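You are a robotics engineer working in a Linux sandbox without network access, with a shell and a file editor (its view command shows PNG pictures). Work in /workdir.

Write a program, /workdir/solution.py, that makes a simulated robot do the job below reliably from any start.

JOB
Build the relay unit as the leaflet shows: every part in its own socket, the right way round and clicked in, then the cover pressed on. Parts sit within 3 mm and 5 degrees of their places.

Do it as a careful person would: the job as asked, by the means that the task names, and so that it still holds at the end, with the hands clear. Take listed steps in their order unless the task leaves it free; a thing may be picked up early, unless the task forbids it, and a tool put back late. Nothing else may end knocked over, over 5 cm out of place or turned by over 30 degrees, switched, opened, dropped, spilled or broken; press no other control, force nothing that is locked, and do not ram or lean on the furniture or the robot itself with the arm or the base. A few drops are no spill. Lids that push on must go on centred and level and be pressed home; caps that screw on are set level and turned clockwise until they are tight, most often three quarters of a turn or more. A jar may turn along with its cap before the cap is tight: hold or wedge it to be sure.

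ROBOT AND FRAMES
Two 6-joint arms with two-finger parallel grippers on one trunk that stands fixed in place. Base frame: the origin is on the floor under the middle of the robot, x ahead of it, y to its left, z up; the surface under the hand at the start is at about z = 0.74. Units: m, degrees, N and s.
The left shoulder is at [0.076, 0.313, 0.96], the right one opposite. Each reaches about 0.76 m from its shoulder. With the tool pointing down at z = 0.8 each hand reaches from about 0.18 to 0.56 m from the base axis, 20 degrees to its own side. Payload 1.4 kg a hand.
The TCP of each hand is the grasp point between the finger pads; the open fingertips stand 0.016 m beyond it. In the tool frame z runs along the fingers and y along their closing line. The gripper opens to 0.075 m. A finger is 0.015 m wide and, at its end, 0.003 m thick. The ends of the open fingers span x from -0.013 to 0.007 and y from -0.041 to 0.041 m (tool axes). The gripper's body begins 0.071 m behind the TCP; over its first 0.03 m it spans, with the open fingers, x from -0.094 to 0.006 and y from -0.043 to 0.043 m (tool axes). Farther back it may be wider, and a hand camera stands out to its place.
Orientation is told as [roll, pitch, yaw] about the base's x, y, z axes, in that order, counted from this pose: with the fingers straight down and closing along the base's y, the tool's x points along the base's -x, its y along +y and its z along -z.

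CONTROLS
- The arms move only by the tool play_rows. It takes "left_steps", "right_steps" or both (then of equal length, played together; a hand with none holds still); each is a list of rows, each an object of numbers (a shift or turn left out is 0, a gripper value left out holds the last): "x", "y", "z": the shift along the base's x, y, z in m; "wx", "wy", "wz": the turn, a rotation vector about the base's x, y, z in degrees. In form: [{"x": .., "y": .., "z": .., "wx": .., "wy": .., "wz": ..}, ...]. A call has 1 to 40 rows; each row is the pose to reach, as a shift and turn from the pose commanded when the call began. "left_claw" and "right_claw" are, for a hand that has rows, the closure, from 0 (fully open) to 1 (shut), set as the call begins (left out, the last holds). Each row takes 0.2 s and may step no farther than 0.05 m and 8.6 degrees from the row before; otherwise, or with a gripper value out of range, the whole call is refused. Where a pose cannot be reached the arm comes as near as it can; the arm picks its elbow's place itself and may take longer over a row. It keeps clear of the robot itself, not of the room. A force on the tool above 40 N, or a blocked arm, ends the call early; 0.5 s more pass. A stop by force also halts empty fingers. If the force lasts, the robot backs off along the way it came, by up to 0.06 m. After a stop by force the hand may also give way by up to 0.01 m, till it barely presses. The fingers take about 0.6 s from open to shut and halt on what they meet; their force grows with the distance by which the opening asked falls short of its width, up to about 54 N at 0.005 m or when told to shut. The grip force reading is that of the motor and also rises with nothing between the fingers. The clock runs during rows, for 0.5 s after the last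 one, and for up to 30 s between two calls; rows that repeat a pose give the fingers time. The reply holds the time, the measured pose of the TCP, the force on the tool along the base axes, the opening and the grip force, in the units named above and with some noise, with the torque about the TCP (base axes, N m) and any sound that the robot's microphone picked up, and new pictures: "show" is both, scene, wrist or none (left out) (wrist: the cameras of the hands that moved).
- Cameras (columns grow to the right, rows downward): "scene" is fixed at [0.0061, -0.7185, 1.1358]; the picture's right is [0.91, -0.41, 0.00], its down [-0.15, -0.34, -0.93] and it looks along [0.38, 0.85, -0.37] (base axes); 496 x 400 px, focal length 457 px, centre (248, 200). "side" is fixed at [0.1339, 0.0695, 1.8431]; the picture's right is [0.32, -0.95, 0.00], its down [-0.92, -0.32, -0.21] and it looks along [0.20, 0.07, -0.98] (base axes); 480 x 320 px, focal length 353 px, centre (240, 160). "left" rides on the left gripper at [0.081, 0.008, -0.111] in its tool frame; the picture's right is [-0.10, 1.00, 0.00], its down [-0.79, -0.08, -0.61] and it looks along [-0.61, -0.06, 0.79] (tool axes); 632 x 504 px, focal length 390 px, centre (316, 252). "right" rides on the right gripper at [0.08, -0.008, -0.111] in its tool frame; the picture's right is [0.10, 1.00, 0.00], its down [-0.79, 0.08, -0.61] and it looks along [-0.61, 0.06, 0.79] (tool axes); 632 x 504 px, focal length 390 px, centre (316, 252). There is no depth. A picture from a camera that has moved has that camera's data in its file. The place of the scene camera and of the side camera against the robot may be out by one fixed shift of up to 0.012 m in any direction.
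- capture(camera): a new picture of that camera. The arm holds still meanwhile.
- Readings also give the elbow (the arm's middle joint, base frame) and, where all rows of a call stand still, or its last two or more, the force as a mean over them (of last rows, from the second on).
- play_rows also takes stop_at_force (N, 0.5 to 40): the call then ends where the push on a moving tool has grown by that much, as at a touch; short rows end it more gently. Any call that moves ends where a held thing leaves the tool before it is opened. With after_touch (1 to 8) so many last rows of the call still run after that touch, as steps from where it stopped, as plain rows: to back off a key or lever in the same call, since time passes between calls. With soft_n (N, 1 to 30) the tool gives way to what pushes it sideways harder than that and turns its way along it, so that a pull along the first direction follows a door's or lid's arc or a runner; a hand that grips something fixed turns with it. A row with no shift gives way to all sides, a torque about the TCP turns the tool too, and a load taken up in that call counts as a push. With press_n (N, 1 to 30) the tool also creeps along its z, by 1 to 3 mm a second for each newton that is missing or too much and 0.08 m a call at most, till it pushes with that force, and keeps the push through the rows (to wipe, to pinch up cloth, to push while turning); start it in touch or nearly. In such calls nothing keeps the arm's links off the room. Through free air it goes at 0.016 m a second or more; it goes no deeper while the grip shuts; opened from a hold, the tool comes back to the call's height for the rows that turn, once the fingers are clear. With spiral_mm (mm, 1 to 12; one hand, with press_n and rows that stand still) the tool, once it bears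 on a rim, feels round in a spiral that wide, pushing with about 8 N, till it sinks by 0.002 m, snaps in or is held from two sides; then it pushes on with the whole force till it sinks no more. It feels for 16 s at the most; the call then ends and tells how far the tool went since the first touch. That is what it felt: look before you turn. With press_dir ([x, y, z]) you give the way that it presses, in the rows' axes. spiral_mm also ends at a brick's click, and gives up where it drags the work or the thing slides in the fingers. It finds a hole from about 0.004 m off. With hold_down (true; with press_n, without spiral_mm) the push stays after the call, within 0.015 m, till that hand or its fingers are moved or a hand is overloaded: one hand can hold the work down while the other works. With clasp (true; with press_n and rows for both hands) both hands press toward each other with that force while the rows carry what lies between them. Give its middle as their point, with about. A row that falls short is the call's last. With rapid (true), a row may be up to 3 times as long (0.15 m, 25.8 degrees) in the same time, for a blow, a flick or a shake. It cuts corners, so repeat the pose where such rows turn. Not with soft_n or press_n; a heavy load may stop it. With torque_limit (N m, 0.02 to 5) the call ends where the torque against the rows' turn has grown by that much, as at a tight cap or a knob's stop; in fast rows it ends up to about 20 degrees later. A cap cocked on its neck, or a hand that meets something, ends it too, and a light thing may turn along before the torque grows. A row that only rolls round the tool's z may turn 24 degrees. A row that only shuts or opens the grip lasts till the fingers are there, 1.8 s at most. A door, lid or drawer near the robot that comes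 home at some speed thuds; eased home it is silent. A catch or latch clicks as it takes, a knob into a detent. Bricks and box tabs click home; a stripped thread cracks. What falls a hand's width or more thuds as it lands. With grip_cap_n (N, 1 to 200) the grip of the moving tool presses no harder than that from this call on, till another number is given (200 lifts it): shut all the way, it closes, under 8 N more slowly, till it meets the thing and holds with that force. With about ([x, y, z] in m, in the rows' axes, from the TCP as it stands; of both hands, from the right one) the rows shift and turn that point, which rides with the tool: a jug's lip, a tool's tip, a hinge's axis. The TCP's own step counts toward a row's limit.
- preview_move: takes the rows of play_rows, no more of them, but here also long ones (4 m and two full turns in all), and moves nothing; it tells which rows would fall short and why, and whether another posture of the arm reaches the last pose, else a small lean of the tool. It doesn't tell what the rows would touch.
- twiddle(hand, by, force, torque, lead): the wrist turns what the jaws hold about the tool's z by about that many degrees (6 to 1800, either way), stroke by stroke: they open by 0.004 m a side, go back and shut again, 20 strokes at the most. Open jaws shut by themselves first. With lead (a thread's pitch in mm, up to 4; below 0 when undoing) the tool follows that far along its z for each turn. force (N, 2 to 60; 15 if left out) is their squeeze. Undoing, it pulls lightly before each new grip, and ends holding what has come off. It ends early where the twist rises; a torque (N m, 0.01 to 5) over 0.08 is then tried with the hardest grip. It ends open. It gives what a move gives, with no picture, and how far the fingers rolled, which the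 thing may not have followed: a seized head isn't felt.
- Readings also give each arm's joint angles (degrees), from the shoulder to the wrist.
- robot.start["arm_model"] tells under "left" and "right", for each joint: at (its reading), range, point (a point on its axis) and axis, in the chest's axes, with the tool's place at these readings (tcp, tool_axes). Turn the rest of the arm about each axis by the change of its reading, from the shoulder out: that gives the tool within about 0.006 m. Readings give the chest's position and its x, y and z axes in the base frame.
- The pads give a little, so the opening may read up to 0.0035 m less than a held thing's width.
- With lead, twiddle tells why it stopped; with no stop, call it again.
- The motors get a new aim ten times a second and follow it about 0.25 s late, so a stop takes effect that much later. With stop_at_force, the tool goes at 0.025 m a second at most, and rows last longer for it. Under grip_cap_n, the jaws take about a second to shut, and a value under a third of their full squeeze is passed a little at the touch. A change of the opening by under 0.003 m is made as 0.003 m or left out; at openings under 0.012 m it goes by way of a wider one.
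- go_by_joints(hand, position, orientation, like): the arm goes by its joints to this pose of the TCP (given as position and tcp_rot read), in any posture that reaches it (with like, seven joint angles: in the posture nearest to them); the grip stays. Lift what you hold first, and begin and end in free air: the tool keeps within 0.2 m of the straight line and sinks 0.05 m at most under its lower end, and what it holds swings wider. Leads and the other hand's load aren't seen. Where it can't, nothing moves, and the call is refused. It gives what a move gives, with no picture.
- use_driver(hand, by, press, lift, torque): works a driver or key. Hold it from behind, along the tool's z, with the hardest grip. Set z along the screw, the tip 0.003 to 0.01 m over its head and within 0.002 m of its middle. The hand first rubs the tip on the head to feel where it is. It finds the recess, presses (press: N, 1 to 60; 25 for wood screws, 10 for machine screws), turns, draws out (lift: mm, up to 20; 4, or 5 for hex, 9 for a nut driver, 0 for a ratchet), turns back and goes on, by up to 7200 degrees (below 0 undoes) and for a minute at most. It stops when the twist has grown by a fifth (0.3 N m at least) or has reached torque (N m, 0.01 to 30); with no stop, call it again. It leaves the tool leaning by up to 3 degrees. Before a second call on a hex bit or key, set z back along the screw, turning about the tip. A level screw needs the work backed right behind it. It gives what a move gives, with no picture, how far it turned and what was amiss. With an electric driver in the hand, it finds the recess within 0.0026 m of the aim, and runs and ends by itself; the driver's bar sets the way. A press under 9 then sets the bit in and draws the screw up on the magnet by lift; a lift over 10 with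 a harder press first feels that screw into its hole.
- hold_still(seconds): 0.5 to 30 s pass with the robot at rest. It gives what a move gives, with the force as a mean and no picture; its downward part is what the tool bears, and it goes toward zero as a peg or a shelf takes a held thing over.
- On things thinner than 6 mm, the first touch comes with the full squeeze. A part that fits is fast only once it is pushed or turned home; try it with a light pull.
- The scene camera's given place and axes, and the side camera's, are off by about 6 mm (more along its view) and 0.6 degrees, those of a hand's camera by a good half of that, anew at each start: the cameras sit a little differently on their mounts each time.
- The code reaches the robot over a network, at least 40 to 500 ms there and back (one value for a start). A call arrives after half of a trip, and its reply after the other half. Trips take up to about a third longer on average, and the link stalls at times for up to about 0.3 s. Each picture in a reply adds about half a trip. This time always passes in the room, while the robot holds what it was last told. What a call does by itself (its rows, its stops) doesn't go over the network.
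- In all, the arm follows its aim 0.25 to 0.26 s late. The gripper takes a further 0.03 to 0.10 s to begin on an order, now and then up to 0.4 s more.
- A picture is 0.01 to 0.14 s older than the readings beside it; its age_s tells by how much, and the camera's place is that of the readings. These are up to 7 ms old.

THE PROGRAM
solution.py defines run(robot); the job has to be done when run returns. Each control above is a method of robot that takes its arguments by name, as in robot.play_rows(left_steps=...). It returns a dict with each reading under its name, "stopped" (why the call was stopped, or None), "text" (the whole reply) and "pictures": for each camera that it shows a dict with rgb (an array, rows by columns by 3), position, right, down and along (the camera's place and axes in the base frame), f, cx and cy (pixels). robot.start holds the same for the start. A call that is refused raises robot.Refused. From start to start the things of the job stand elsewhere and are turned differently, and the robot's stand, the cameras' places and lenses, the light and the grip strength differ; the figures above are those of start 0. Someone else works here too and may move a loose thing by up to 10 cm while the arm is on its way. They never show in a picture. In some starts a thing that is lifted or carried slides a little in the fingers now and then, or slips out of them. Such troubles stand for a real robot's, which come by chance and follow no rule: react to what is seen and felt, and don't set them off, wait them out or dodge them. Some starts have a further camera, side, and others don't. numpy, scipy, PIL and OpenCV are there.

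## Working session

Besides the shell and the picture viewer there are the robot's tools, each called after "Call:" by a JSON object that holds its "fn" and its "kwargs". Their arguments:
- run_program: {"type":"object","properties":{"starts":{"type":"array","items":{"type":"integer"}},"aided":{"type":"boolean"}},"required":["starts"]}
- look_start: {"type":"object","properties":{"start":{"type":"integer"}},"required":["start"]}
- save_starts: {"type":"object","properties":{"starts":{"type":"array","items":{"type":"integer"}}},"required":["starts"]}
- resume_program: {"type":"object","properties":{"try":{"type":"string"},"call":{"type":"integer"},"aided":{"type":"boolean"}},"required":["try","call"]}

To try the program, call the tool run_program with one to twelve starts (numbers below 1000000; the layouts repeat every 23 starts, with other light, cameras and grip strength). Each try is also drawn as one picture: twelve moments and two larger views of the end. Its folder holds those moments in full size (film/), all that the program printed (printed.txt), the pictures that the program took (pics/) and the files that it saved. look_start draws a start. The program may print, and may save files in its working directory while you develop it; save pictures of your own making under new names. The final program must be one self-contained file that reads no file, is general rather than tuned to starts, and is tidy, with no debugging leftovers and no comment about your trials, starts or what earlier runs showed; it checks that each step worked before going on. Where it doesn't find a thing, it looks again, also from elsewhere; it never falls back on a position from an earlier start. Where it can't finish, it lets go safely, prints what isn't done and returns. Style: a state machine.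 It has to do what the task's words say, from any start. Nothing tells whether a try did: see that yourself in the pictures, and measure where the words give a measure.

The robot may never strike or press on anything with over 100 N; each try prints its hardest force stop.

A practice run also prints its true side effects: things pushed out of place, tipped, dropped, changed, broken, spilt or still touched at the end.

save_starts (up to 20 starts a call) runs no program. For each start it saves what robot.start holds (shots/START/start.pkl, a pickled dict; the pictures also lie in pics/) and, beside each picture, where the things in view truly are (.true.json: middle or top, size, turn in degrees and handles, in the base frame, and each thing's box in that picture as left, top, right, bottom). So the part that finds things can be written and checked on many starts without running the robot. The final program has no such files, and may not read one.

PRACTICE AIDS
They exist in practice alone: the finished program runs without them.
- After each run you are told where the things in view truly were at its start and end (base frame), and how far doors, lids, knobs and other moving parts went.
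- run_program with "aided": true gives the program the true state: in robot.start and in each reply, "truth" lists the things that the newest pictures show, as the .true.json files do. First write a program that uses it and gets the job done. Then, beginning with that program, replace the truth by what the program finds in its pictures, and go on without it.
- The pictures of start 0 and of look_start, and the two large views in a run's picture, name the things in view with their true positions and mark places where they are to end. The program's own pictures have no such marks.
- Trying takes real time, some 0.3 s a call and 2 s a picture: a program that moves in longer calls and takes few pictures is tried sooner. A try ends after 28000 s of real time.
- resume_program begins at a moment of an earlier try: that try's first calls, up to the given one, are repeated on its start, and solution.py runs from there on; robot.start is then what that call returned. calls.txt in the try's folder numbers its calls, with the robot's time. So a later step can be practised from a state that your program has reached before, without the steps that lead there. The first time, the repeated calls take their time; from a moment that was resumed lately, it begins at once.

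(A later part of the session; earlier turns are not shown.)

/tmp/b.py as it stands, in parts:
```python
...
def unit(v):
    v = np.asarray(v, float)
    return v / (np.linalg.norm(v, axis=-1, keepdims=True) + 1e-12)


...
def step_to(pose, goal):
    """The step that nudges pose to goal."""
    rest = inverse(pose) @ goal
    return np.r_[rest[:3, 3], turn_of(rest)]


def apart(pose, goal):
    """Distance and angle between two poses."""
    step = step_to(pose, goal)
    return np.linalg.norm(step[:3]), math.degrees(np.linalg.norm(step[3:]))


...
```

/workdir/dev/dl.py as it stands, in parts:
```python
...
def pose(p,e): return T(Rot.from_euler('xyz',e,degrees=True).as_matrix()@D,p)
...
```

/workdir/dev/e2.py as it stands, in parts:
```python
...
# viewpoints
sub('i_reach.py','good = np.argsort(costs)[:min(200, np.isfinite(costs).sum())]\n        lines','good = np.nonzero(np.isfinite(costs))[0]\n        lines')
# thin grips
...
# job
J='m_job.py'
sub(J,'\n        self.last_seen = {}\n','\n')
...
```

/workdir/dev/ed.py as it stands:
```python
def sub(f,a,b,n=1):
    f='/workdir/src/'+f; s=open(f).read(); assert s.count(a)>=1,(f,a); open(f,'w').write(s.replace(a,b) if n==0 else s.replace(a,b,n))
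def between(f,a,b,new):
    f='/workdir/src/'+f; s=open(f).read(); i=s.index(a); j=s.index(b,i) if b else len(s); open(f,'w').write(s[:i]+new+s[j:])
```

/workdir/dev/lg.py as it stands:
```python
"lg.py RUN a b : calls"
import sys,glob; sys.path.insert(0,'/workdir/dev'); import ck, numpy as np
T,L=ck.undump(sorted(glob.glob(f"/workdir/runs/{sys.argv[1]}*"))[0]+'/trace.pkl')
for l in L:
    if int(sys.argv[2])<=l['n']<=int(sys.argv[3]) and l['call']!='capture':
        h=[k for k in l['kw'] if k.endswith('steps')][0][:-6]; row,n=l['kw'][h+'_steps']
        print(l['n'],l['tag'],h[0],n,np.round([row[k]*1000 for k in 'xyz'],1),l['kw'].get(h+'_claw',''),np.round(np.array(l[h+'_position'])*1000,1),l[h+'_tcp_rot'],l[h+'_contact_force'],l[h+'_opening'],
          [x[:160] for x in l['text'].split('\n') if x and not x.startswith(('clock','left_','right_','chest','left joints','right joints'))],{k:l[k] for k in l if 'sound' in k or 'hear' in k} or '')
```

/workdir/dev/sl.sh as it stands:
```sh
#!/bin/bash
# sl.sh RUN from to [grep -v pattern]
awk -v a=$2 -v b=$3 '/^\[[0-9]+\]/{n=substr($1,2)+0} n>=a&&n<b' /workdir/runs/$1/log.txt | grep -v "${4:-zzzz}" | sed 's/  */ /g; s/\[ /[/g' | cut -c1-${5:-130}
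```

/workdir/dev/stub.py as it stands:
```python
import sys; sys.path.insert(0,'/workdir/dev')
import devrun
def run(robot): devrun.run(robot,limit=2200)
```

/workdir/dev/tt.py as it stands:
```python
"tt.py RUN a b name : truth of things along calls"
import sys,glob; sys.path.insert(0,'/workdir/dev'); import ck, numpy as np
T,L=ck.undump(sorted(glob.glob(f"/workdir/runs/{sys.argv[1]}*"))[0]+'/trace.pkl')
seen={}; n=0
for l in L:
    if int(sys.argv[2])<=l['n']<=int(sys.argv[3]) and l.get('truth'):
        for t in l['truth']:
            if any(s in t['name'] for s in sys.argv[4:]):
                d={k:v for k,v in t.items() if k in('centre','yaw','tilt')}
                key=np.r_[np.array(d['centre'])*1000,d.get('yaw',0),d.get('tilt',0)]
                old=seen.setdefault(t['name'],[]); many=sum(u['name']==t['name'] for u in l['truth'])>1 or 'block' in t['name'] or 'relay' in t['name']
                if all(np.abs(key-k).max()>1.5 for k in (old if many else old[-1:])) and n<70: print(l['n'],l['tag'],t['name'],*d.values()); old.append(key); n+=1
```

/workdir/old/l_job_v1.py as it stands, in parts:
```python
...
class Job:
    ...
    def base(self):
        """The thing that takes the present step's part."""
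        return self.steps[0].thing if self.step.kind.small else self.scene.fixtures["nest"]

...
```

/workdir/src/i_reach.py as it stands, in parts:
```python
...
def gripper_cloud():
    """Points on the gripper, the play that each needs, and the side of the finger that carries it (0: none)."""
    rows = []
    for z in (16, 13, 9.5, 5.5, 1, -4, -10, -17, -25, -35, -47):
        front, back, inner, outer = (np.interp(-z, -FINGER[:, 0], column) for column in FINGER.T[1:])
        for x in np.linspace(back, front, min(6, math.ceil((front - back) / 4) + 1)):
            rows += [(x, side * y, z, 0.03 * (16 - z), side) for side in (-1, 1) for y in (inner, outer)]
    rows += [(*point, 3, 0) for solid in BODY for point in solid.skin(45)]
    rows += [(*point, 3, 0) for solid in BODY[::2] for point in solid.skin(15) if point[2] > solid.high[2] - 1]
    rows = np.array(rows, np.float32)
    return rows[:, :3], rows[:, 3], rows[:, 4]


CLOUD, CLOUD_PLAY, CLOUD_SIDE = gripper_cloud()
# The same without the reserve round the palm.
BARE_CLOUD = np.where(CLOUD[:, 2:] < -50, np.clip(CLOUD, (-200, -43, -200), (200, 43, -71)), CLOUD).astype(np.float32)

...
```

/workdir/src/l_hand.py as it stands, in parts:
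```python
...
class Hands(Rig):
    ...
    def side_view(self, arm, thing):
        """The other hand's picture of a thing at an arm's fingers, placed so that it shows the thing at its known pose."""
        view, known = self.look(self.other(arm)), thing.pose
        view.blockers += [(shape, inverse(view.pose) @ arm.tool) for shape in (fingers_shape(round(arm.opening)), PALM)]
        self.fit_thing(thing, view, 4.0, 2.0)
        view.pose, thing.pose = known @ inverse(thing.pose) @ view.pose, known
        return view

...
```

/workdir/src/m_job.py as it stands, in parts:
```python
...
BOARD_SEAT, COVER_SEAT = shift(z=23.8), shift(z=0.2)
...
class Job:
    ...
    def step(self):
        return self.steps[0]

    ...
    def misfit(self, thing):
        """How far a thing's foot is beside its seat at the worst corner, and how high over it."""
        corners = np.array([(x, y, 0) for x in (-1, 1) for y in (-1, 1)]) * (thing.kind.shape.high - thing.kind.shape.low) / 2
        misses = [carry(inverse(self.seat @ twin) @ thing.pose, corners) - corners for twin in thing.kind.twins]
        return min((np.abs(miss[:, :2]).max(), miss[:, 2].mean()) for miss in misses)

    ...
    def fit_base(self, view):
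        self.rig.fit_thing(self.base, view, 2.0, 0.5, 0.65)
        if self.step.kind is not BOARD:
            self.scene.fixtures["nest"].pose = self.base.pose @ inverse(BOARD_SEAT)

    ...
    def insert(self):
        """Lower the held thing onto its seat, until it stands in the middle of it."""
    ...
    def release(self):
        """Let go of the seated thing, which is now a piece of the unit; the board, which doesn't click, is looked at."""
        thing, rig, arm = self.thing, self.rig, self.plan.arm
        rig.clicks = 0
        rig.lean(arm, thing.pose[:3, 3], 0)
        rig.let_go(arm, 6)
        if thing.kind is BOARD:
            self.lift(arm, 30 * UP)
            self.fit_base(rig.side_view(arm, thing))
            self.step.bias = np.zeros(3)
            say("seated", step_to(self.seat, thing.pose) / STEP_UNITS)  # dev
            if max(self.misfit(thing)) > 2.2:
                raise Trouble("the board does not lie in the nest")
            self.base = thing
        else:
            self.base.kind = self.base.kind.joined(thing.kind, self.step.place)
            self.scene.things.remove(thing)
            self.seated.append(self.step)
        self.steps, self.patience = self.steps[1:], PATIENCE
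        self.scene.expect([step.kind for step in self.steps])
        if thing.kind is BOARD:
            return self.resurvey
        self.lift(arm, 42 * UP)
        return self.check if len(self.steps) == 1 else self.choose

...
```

```bash
cd /workdir; dev/sl.sh 060_start308 65 100 'xxx' 150 | head -40; python dev/lg.py 060_start308 72 80 | cut -c1-250
```

```text
[65] 93s pick red fuse
[65] 93s drag red fuse
 drag right tilt 61.00 [-20.8 -12. 0. ] [18.2 8.2 2.6] [-0. 83.1 27.5 -6.6 -13.4 86.4] 0 3.00
 thing red fuse 0.86 [-1.3 -0.3 1.8 0.1 2.1 -0.2]
 stroke [0.6 0.2 0. ] [0.5 0.2 0. ] 743.29 [-2. -0.6 5.3]
 stroke [-6.4 -1.7 -0. ] [-4.6 -1.2 0. ] 750.59 [5.9 0. -1.1]
 dragged [3.8 -1.1 -1. ] [-1.3 -2.2 3.9]
 lifted [-4.5 -0.3 -10. ]
[75] 100s choose red fuse
[75] 100s inspect red fuse
 first 59.11 0.89 [-0. 1. -0.] [748.9 -306.3 742.4]
 review 156.26 0.82 [-0. 1. 0.]
 review 257.17 0.86 [-0. 1. 0.]
[81] 110s pick red fuse
[81] 110s drag red fuse
 drag right tilt 61.00 [-34.6 20. 0. ] [15.1 -7.2 2.6] [3.2 83.6 25.5 -7.1 -3.1 -79.4] 0 2.04
 thing red fuse 0.84 [2. 0.4 0.6 1.5 0.7 -0.2]
 stroke [0.1 -0.8 0. ] [0.1 -0.7 0. ] 744.14 [7.7 0.1 1.9]
 stroke [-2. 1.6 0. ] [-1.5 0.6 0. ] 744.10 [1.1 0.9 2.8]
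 stroke [0.2 1.6 0. ] [-1.3 1.9 0. ] 743.77 [5.5 -0.2 1.7]
 stroke [-0.1 2.6 0. ] [-1.4 4. 0. ] 743.13 [-2.7 -1.9 5.6]
 stroke [-0.2 2.4 0. ] [-1.5 5.9 0. ] 742.92 [1.8 -1.9 1.9]
 stroke [0.5 0.6 0. ] [-1.1 6.4 0. ] 742.72 [1.6 -1.3 3.2]
 dragged [-0.5 -1.2 0.2] [-34.1 18.6 -0.9]
 lifted [-0.7 0.9 -5.6]
[95] 117s choose red fuse
[95] 117s inspect red fuse
 first 106.93 0.84 [-0. 1. 0.] [711.4 -291.8 742.4]
 review 198.57 0.82 [-0. 1. 0.]
 review 381.32 0.89 [-0. 1. 0.]
72 drag r 3 [-28.8  -0.1 -49.1]  [ 767.5 -296.9  727.7] [55.0, -10.5, -99.2] [-2.0, -0.6, 5.3] 0.0 [] 
73 drag r 3 [-7.6 -3.6  1.1]  [ 767.2 -298.9  734. ] [57.9, -9.8, -99.9] [5.9, 0.0, -1.1] 0.0 ['stops so far: 1', 'stopped in row 3 (right hand): the arm was blocked (hand on something outside); the commanded pose is now the measured one'] 
74 drag r 4 [ 0.  0. -0.]  [ 766.4 -298.8  732.4] [57.5, -9.8, -99.9] [3.8, -1.1, -1.0] 0.0 ['stops so far: 1'] 
75 drag r 7 [-1.1  0.3 33.6]  [ 761.  -299.   757.9] [56.0, -10.1, -99.6] [2.3, 0.2, -0.4] 0.0 ['stops so far: 1'] 
76 inspect r 29 [-98.2 -16.8  72.5]  [ 663.7 -317.2  837.5] [-35.9, 1.3, 90.4] [-2.8, 0.4, -0.3] 0.0 ['stops so far: 1'] 
78 inspect r 29 [-4.1 18.6 -2.3]  [ 658.7 -296.6  832.9] [34.4, -0.6, -89.1] [-5.7, 0.5, -0.1] 0.0 ['stops so far: 1'] 
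80 inspect r 28 [  7.1 -47.1   0.3]  [ 666.5 -345.2  834. ] [-33.3, -12.9, 93.2] [-2.1, -0.2, 0.1] 0.0 ['stops so far: 1'] 
```

```bash
cd /workdir; cat > /tmp/e.py <<'E'
from ed import *
sub('i_reach.py','''-17, -25, -35, -47):''','''-17, -25, -35, -47, -57):''')
sub('i_reach.py','''np.where(CLOUD[:, 2:] < -50, np.clip''','''np.where(CLOUD_SIDE[:, None] == 0, np.clip''')
E
cd dev; PYTHONPATH=. python /tmp/e.py; cd ..; head -3 runs/058_start30[79]/printed.txt runs/058_start310/printed.txt; cat > solution.py <<'E'
import sys; sys.path.insert(0,'/workdir/dev')
import devrun
def run(robot): devrun.run(robot,limit=300,until=lambda job,name: len(job.steps)<=15)
E
```

```text
==> runs/058_start307/printed.txt <==
release: the board does not lie in the nest
The relay unit is built.

==> runs/058_start309/printed.txt <==
release: the board does not lie in the nest
pick: the fingers did not close on the heat sink as they should
The relay unit is built.

==> runs/058_start310/printed.txt <==
release: the board does not lie in the nest
pick: the fingers did not close on the blue fuse as they should
The relay unit is built.
```

Call:
{"fn": "run_program", "kwargs": {"starts": [307,309,310], "aided": true}}

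```text
start 307: the program ran to its end; ended at 161 s after 116 calls; force stops 0; side effects: none; picture: runs/061_start307/film.png
truly, at the start (base frame, m): relay board middle [0.313, 0.434, 0.768], turned 101.0 degrees; orange relay middle [0.439, 0.442, 0.746], turned -68.0 degrees; red fuse middle [0.304, 0.107, 0.742], turned 26.0 degrees; terminal block middle [0.44, -0.188, 0.755], turned -16.0 degrees; blue relay middle [0.497, 0.321, 0.754], turned 149.0 degrees; yellow fuse middle [0.583, -0.016, 0.742], turned -148.0 degrees; terminal block middle [0.307, -0.07, 0.747], turned 139.0 degrees; blue relay middle [0.587, 0.116, 0.746], turned -113.0 degrees; blue fuse middle [0.349, -0.078, 0.749], turned 142.0 degrees; terminal block middle [0.333, 0.013, 0.747], turned -147.0 degrees; orange relay middle [0.714, 0.319, 0.746], turned -8.0 degrees; green fuse middle [0.519, -0.371, 0.742], turned 85.0 degrees; terminal block middle [0.617, -0.261, 0.747], turned 44.0 degrees; radio module middle [0.598, 0.312, 0.748], turned 117.0 degrees; heat sink middle [0.472, 0.179, 0.755], turned 81.0 degrees; clear cover middle [0.311, -0.272, 0.763], turned -112.0 degrees
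truly, at the end (base frame, m): relay board middle [0.433, 0.05, 0.775], turned -90.0 degrees; orange relay middle [0.439, 0.442, 0.746], turned -68.0 degrees; red fuse middle [0.304, 0.107, 0.742], turned 26.0 degrees; terminal block middle [0.44, -0.188, 0.755], turned -16.0 degrees; blue relay middle [0.497, 0.321, 0.754], turned 149.0 degrees; yellow fuse middle [0.583, -0.016, 0.742], turned -148.0 degrees; terminal block middle [0.307, -0.07, 0.747], turned 139.0 degrees; blue relay middle [0.587, 0.116, 0.746], turned -113.0 degrees; blue fuse middle [0.349, -0.078, 0.749], turned 142.0 degrees; terminal block middle [0.333, 0.013, 0.747], turned -147.0 degrees; orange relay middle [0.714, 0.319, 0.746], turned -8.0 degrees; green fuse middle [0.519, -0.371, 0.742], turned 85.0 degrees; terminal block middle [0.617, -0.261, 0.747], turned 44.0 degrees; radio module middle [0.598, 0.312, 0.748], turned 117.0 degrees; heat sink middle [0.472, 0.179, 0.755], turned 81.0 degrees; clear cover middle [0.311, -0.272, 0.763], turned -112.0 degrees
calls 116 troubles 1 left 15 111s

start 309: the program ran to its end; ended at 98 s after 68 calls; force stops 0; side effects: none; picture: runs/061_start309/film.png
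truly, at the start (base frame, m): relay board middle [0.401, 0.278, 0.766], turned -13.0 degrees; orange relay middle [0.64, 0.474, 0.746], turned 176.0 degrees; red fuse middle [0.399, 0.026, 0.742], turned -114.0 degrees; terminal block middle [0.335, 0.094, 0.747], turned 11.0 degrees; blue relay middle [0.57, 0.291, 0.763], turned -90.0 degrees; yellow fuse middle [0.357, -0.014, 0.742], turned -83.0 degrees; terminal block middle [0.624, -0.104, 0.755], turned 61.0 degrees; blue relay middle [0.671, 0.165, 0.746], turned -28.0 degrees; blue fuse middle [0.516, -0.214, 0.742], turned 168.0 degrees; terminal block middle [0.438, -0.002, 0.748], turned 104.0 degrees; orange relay middle [0.623, 0.326, 0.754], turned -89.0 degrees; green fuse middle [0.563, -0.218, 0.746], turned -122.0 degrees; terminal block middle [0.772, -0.342, 0.747], turned -22.0 degrees; radio module middle [0.669, 0.059, 0.748], turned 172.0 degrees; heat sink middle [0.761, 0.358, 0.75], turned 145.0 degrees; clear cover middle [0.429, -0.345, 0.763], turned -91.0 degrees
truly, at the end (base frame, m): relay board middle [0.533, 0.05, 0.775], turned -90.0 degrees; orange relay middle [0.64, 0.474, 0.746], turned 176.0 degrees; red fuse middle [0.399, 0.026, 0.742], turned -114.0 degrees; terminal block middle [0.335, 0.094, 0.747], turned 11.0 degrees; blue relay middle [0.57, 0.291, 0.763], turned -90.0 degrees; yellow fuse middle [0.357, -0.014, 0.742], turned -83.0 degrees; terminal block middle [0.624, -0.104, 0.755], turned 61.0 degrees; blue relay middle [0.671, 0.165, 0.746], turned -28.0 degrees; blue fuse middle [0.516, -0.214, 0.742], turned 168.0 degrees; terminal block middle [0.438, -0.002, 0.748], turned 104.0 degrees; orange relay middle [0.623, 0.326, 0.754], turned -89.0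 degrees; green fuse middle [0.563, -0.218, 0.746], turned -122.0 degrees; terminal block middle [0.772, -0.342, 0.747], turned -22.0 degrees; radio module middle [0.669, 0.059, 0.748], turned 172.0 degrees; heat sink middle [0.761, 0.358, 0.75], turned 145.0 degrees; clear cover middle [0.429, -0.345, 0.763], turned -91.0 degrees
calls 68 troubles 0 left 15 71s

start 310: the program ran to its end; ended at 140 s after 89 calls; force stops 0; side effects: none; picture: runs/061_start310/film.png
truly, at the start (base frame, m): relay board middle [0.326, 0.154, 0.765], turned 91.0 degrees; orange relay middle [0.742, 0.327, 0.746], turned -168.0 degrees; red fuse middle [0.59, -0.182, 0.742], turned -21.0 degrees; terminal block middle [0.361, -0.083, 0.747], turned 61.0 degrees; blue relay middle [0.645, 0.139, 0.746], turned -169.0 degrees; yellow fuse middle [0.619, -0.259, 0.75], turned 59.0 degrees; terminal block middle [0.714, -0.292, 0.747], turned 28.0 degrees; blue relay middle [0.588, 0.098, 0.751], turned -90.0 degrees; blue fuse middle [0.478, -0.361, 0.742], turned -149.0 degrees; terminal block middle [0.557, -0.276, 0.755], turned 33.0 degrees; orange relay middle [0.688, 0.235, 0.746], turned 133.0 degrees; green fuse middle [0.586, -0.126, 0.742], turned -61.0 degrees; terminal block middle [0.394, -0.434, 0.747], turned 159.0 degrees; radio module middle [0.506, 0.332, 0.751], turned 48.0 degrees; heat sink middle [0.298, -0.068, 0.75], turned 30.0 degrees; clear cover middle [0.36, -0.288, 0.763], turned 82.0 degrees
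truly, at the end (base frame, m): relay board middle [0.483, -0.05, 0.775], turned -90.0 degrees; orange relay middle [0.742, 0.327, 0.746], turned -168.0 degrees; red fuse middle [0.59, -0.182, 0.742], turned -21.0 degrees; terminal block middle [0.361, -0.083, 0.747], turned 61.0 degrees; blue relay middle [0.645, 0.139, 0.746], turned -169.0 degrees; yellow fuse middle [0.619, -0.259, 0.75], turned 59.0 degrees; terminal block middle [0.714, -0.292, 0.747], turned 28.0 degrees; blue relay middle [0.588, 0.098, 0.751], turned -90.0 degrees; blue fuse middle [0.478, -0.361, 0.742], turned -149.0 degrees; terminal block middle [0.557, -0.276, 0.755], turned 33.0 degrees; orange relay middle [0.688, 0.235, 0.746], turned 133.0 degrees; green fuse middle [0.586, -0.126, 0.742], turned -61.0 degrees; terminal block middle [0.394, -0.434, 0.747], turned 159.0 degrees; radio module middle [0.506, 0.332, 0.751], turned 48.0 degrees; heat sink middle [0.298, -0.068, 0.75], turned 30.0 degrees; clear cover middle [0.36, -0.288, 0.763], turned 82.0 degrees
calls 89 troubles 0 left 15 100s
```

```bash
cd /workdir; for s in 307 309 310; do echo == $s; grep -E 'seated|lowered|leant|TROUBLE|release|thing' runs/061_start$s/log.txt | sed 's/  */ /g' | tail -14| cut -c1-120; done
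```

```text
== 307
 thing board 0.84 [-1.6 -2.2 0.5 -0.5 0.1 0.3]
 thing nest 0.86 [ 0.1 0.1 -0. 0.1 -0. -0. ]
 thing board 0.85 [-1.3 -2.2 0.9 -0.4 0.1 0.4]
 thing nest 0.86 [-0.2 -0.1 -0.2 -0.1 -0. -0.1]
 thing board 0.83 [-1.9 -2.2 0.1 -0.4 0.2 0.3]
 thing nest 0.85 [ 0.3 -0. 0.8 0. 0.1 0.1]
 lowered [-0.3 0.4 -0.4 -0.3 -0.1 0. ] 0.41 [ 1.5 -0.8 0.1] 0
 thing board 0.84 [-1.2 -1.9 1.6 -0.4 0. 0.3]
 thing nest 0.86 [-0.7 -0.2 -1.6 -0.1 0.1 -0. ]
 leant [-0.4 0.6 -0.6 -0.3 0. 0. ] [-1. -0.4 7.6]
[112] 108s release board
 thing board 0.81 [-1.6 -2.6 0.2 -0.2 0.1 0.3]
 thing nest 0.86 [ 0.4 0.6 1.5 -0.2 -0.1 0. ]
 seated [-0.4 0.5 -0.4 -0.2 0. 0. ]
== 309
 thing board 0.85 [-1.5 -0.9 -0.2 -0.1 -0.2 -0. ]
 thing nest 0.87 [ 0.1 -0. -0.6 0. -0. -0.1]
 thing board 0.85 [-1. -0.7 -0. -0.2 -0.3 -0.1]
 thing nest 0.87 [-0.5 -0.2 -0.1 0. 0.1 0.1]
 thing board 0.85 [-1.4 -0.8 -0.6 -0.3 -0. -0. ]
 thing nest 0.85 [ 0.4 0. 0.6 0.2 -0.2 -0.1]
 lowered [-0.4 0.2 0.7 -0.3 0. -0.1] 0.56 [ 1. -1. -0.1] 0
 thing board 0.85 [-1.3 0.4 1.2 -0. -0.2 0. ]
 thing nest 0.85 [-0.1 -1.2 -2.1 -0.2 0.2 -0. ]
 leant [-0.3 -0.5 0.8 -0.4 -0.2 -0.2] [ 3. -2.3 8.3]
[64] 68s release board
 thing board 0.86 [-1.3 -0.9 1.2 -0.9 0. -0.1]
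 thing nest 0.86 [-0.2 1.8 0.3 0.8 -0.1 0.1]
 seated [-0.1 -0.6 1. -0.6 -0.2 -0.3]
== 310
 thing board 0.85 [ 0.8 -0.9 0.7 -0.9 0.1 0. ]
 thing nest 0.86 [ 0.1 0. -0.2 0.2 -0. 0. ]
 thing board 0.85 [ 0.5 -1.1 0.3 -0.8 0.1 -0. ]
 thing nest 0.87 [ 0.3 0.2 0.3 0. -0. 0. ]
 thing board 0.83 [ 0.7 -0.9 0.1 -0.9 -0.1 0. ]
 thing nest 0.86 [-0.4 -0.4 -0.1 -0.2 0.2 -0.1]
 lowered [-0.5 -0.1 1.9 0.1 -0.1 0.1] 0.66 [ 0.6 -0.5 1.5] 0
 thing board 0.84 [ 0.5 -0.1 0.8 -0.8 0.2 -0.1]
 thing nest 0.86 [ 0.4 -0.9 -0.8 -0. -0.2 0.1]
 leant [-0.4 -0.7 1.2 -0.3 0.2 0. ] [2.8 1.8 9.5]
[85] 97s release board
 thing board 0.82 [ 2. -1.3 -1.6 -1.8 -0.1 -0.2]
 thing nest 0.86 [-1.5 1.6 2.4 1. 0.2 0.1]
 seated [ 0.2 -0.3 0.3 -0.7 0.1 -0.1]
```

```bash
cd /workdir; grep -n -B14 -A3 TROUBLE runs/061_start307/log.txt | sed 's/  */ /g' | cut -c1-130; python dev/tt.py 061_start307 55 90 board; for r in runs/05[026]_start*; do grep -A4 'release board' $r/log.txt | grep seated | head -1; done | sed 's/  */ /g' | sort -k4 | awk '{printf "%s | ", $0}' | sed 's/seated//g'
```

```text
40- held 0.78 [ 0. -0. -0.1 -0.2 -0. -0.1]
41- thing board 0.81 [-0.3 -2.3 3.6 0.1 0.3 0.2]
42- thing nest 0.83 [-0.2 0.7 -1.1 -0.2 0.1 -0. ]
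43- lowered [-0.1 -0.2 0.1 0.1 0. 0.1] 0.39 [-0.1 0.8 0.7] 0
44-[66] 76s push board
45- held 0.78 [ 0. -0. 0. -0.1 -0. -0. ]
46- thing board 0.82 [-1.2 -1. 5.1 0.2 0.6 0.1]
47- thing nest 0.83 [ 0.9 -1.1 -1.6 -0.1 -0.3 0.1]
48- leant [-0.2 -0.4 -0. -0.1 0. 0.1] [ 2.3 -1.8 7.3]
49-[69] 78s release board
50- lifted [-0. 0.9 -2.1]
51- thing board 0.82 [-0.2 -1.7 3.5 -0. 0.5 0.1]
52- thing nest 0.81 [-0.3 3.6 -1.6 0.7 -0.2 -0.3]
53- seated [-0.9 -3. 3.2 -0.4 0.4 0.3]
54:TROUBLE 73 release the board does not lie in the nest
55-[73] 81s recover board
56- lifted [ 0.8 -0.5 -0.1]
57-[75] 82s choose board
55 insert relay board [0.433, 0.051, 0.791] -90.0 0
64 insert relay board [0.433, 0.05, 0.775] -90.0 0
88 pick relay board [0.43, 0.052, 0.793] -90.0 1
90 insert relay board [0.435, 0.05, 0.799] -90.0 0
  [-0.2 -0.4 -0. -0.6 -0.4 -0. ] |   [ 0.4 -0. 0.5 -0.1 0.1 0.1] |   [-0.7 -0.2 -0.1 -0.1 -0. 0. ] |   [-0.9 0.1 -0.1 -0.1 0.2 0. ] |   [-0.4 -0.4 -0.1 -0.4 0. -0.1] |   [ 0. -0.1 0.1 -0.4 0.1 0.2] |   [-0.6 -0.2 -0.2 0. -0.1 -0.1] |   [-1. -0.2 -0.3 -0.1 0. 0.1] |   [ 0.5 -0.3 0.3 -0.3 0.1 -0.1] |   [ 0.2 -0.3 0.4 -0.1 -0.2 0. ] |   [-0.1 0.8 -0.4 0. 0. -0.1] |   [-0.3 0.4 -0.5 -0.4 0.1 -0.1] |   [ 0.5 -0.6 0.7 -0.5 -0.2 0. ] |   [ 0.3 -0.6 0.9 -0.5 -0.4 -0.2] |   [ 0.5 -0.6 1.1 -0.6 -0. 0.1] |   [-1.3 0.8 -0.7 -0.3 0.2 0.1] |   [-0.8 0.1 -0.7 -0.4 0. 0.1] |   [ 0.3 -0.7 0.2 -0.1 0.2 0.1] |   [-0.5 0.3 -0.8 -0.4 0.2 -0.1] |   [-1. 0.7 -1.2 -0.4 0.2 0.1] |   [-0.6 1.7 -1.8 -0.8 0.3 0.1] |   [-1.5 1.1 -1.9 -0.3 0.2 0.2] |   [-1. 1. -1.9 -1.2 0.5 0.2] |   [ 0. 0. -0.2 -0.4 0.4 0.3] |   [ 0.5 0. 0.4 -0.3 -0.2 0.1] |   [ 0.3 0.1 -0. -0.2 -0. 0. ] |   [-0.2 0.1 0.2 -0.1 -0. -0. ] |   [ 0.6 0.2 -0.7 -0.4 -0.2 -0.1] |   [-0.7 0.3 0.3 -0.1 0.1 0. ] |   [-0.1 -0.1 0.3 -0.3 -0.2 -0.1] |   [-0.4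 -0.3 0.3 -0.3 0. 0.3] |   [-0.1 0.2 0.3 -0.6 0.1 -0. ] |   [ 0.4 0.4 -0.3 -0.5 0.1 0.1] |   [-0.1 -0.5 0.5 -0.7 0.1 0.1] |   [-0.4 -0.6 0.7 -0.3 -0. 0.1] |   [-0.5 -0.2 0.9 -0.3 0.3 0.2] | 
```

```bash
cd /workdir; cat > /tmp/e.py <<'E'
from ed import *
sub('m_job.py','''            self.fit_base(rig.side_view(arm, thing))
            self.step.bias = np.zeros(3)
            say("seated", step_to(self.seat, thing.pose) / STEP_UNITS)  # dev
            if max(self.misfit(thing)) > 2.2:
''','''            view = rig.side_view(arm, thing)
            self.fit_base(view)
            ray = unit(thing.middle - view.pose[:3, 3])
            self.step.bias = np.clip((thing.pose - self.base.pose @ BOARD_SEAT)[:3, 3] @ ray, -3, 3) * ray
            say("seated", step_to(self.seat, thing.pose) / STEP_UNITS)  # dev
            if max(self.misfit(thing)) > 2.2 or apart(self.seat, thing.pose)[1] > 2:
''')
E
cd dev; PYTHONPATH=. python /tmp/e.py; cd ..; grep -n -A6 'def board_kind' src/c_models.py; cp dev/stub.py solution.py; python -c "
for s in range(265,300): print(s,s%23,end='; ')"
```

```text
213:def board_kind():
214-    handle = box(27.9, 23.9, 0, 23.9)
215-    solids = [box(184, 114, -1.9, 0), handle, box(33, 12, 0, 5.3, 0, -41), box(33, 23, 0, 6.2, 0, 39)]
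216-    for x in COLUMNS:
217-        solids += [box(17.4, 33.2, 0, 8.1, x), box(19.5, 6.4, 0, 7.1, x, 39), box(20.1, 13, 0, 7.1, x, -41)]
218-    return Kind("board", board_shape(), solids, [(0, handle), (1, handle)], depth=9.0)
219-
265 12; 266 13; 267 14; 268 15; 269 16; 270 17; 271 18; 272 19; 273 20; 274 21; 275 22; 276 0; 277 1; 278 2; 279 3; 280 4; 281 5; 282 6; 283 7; 284 8; 285 9; 286 10; 287 11; 288 12; 289 13; 290 14; 291 15; 292 16; 293 17; 294 18; 295 19; 296 20; 297 21; 298 22; 299 0; 
```

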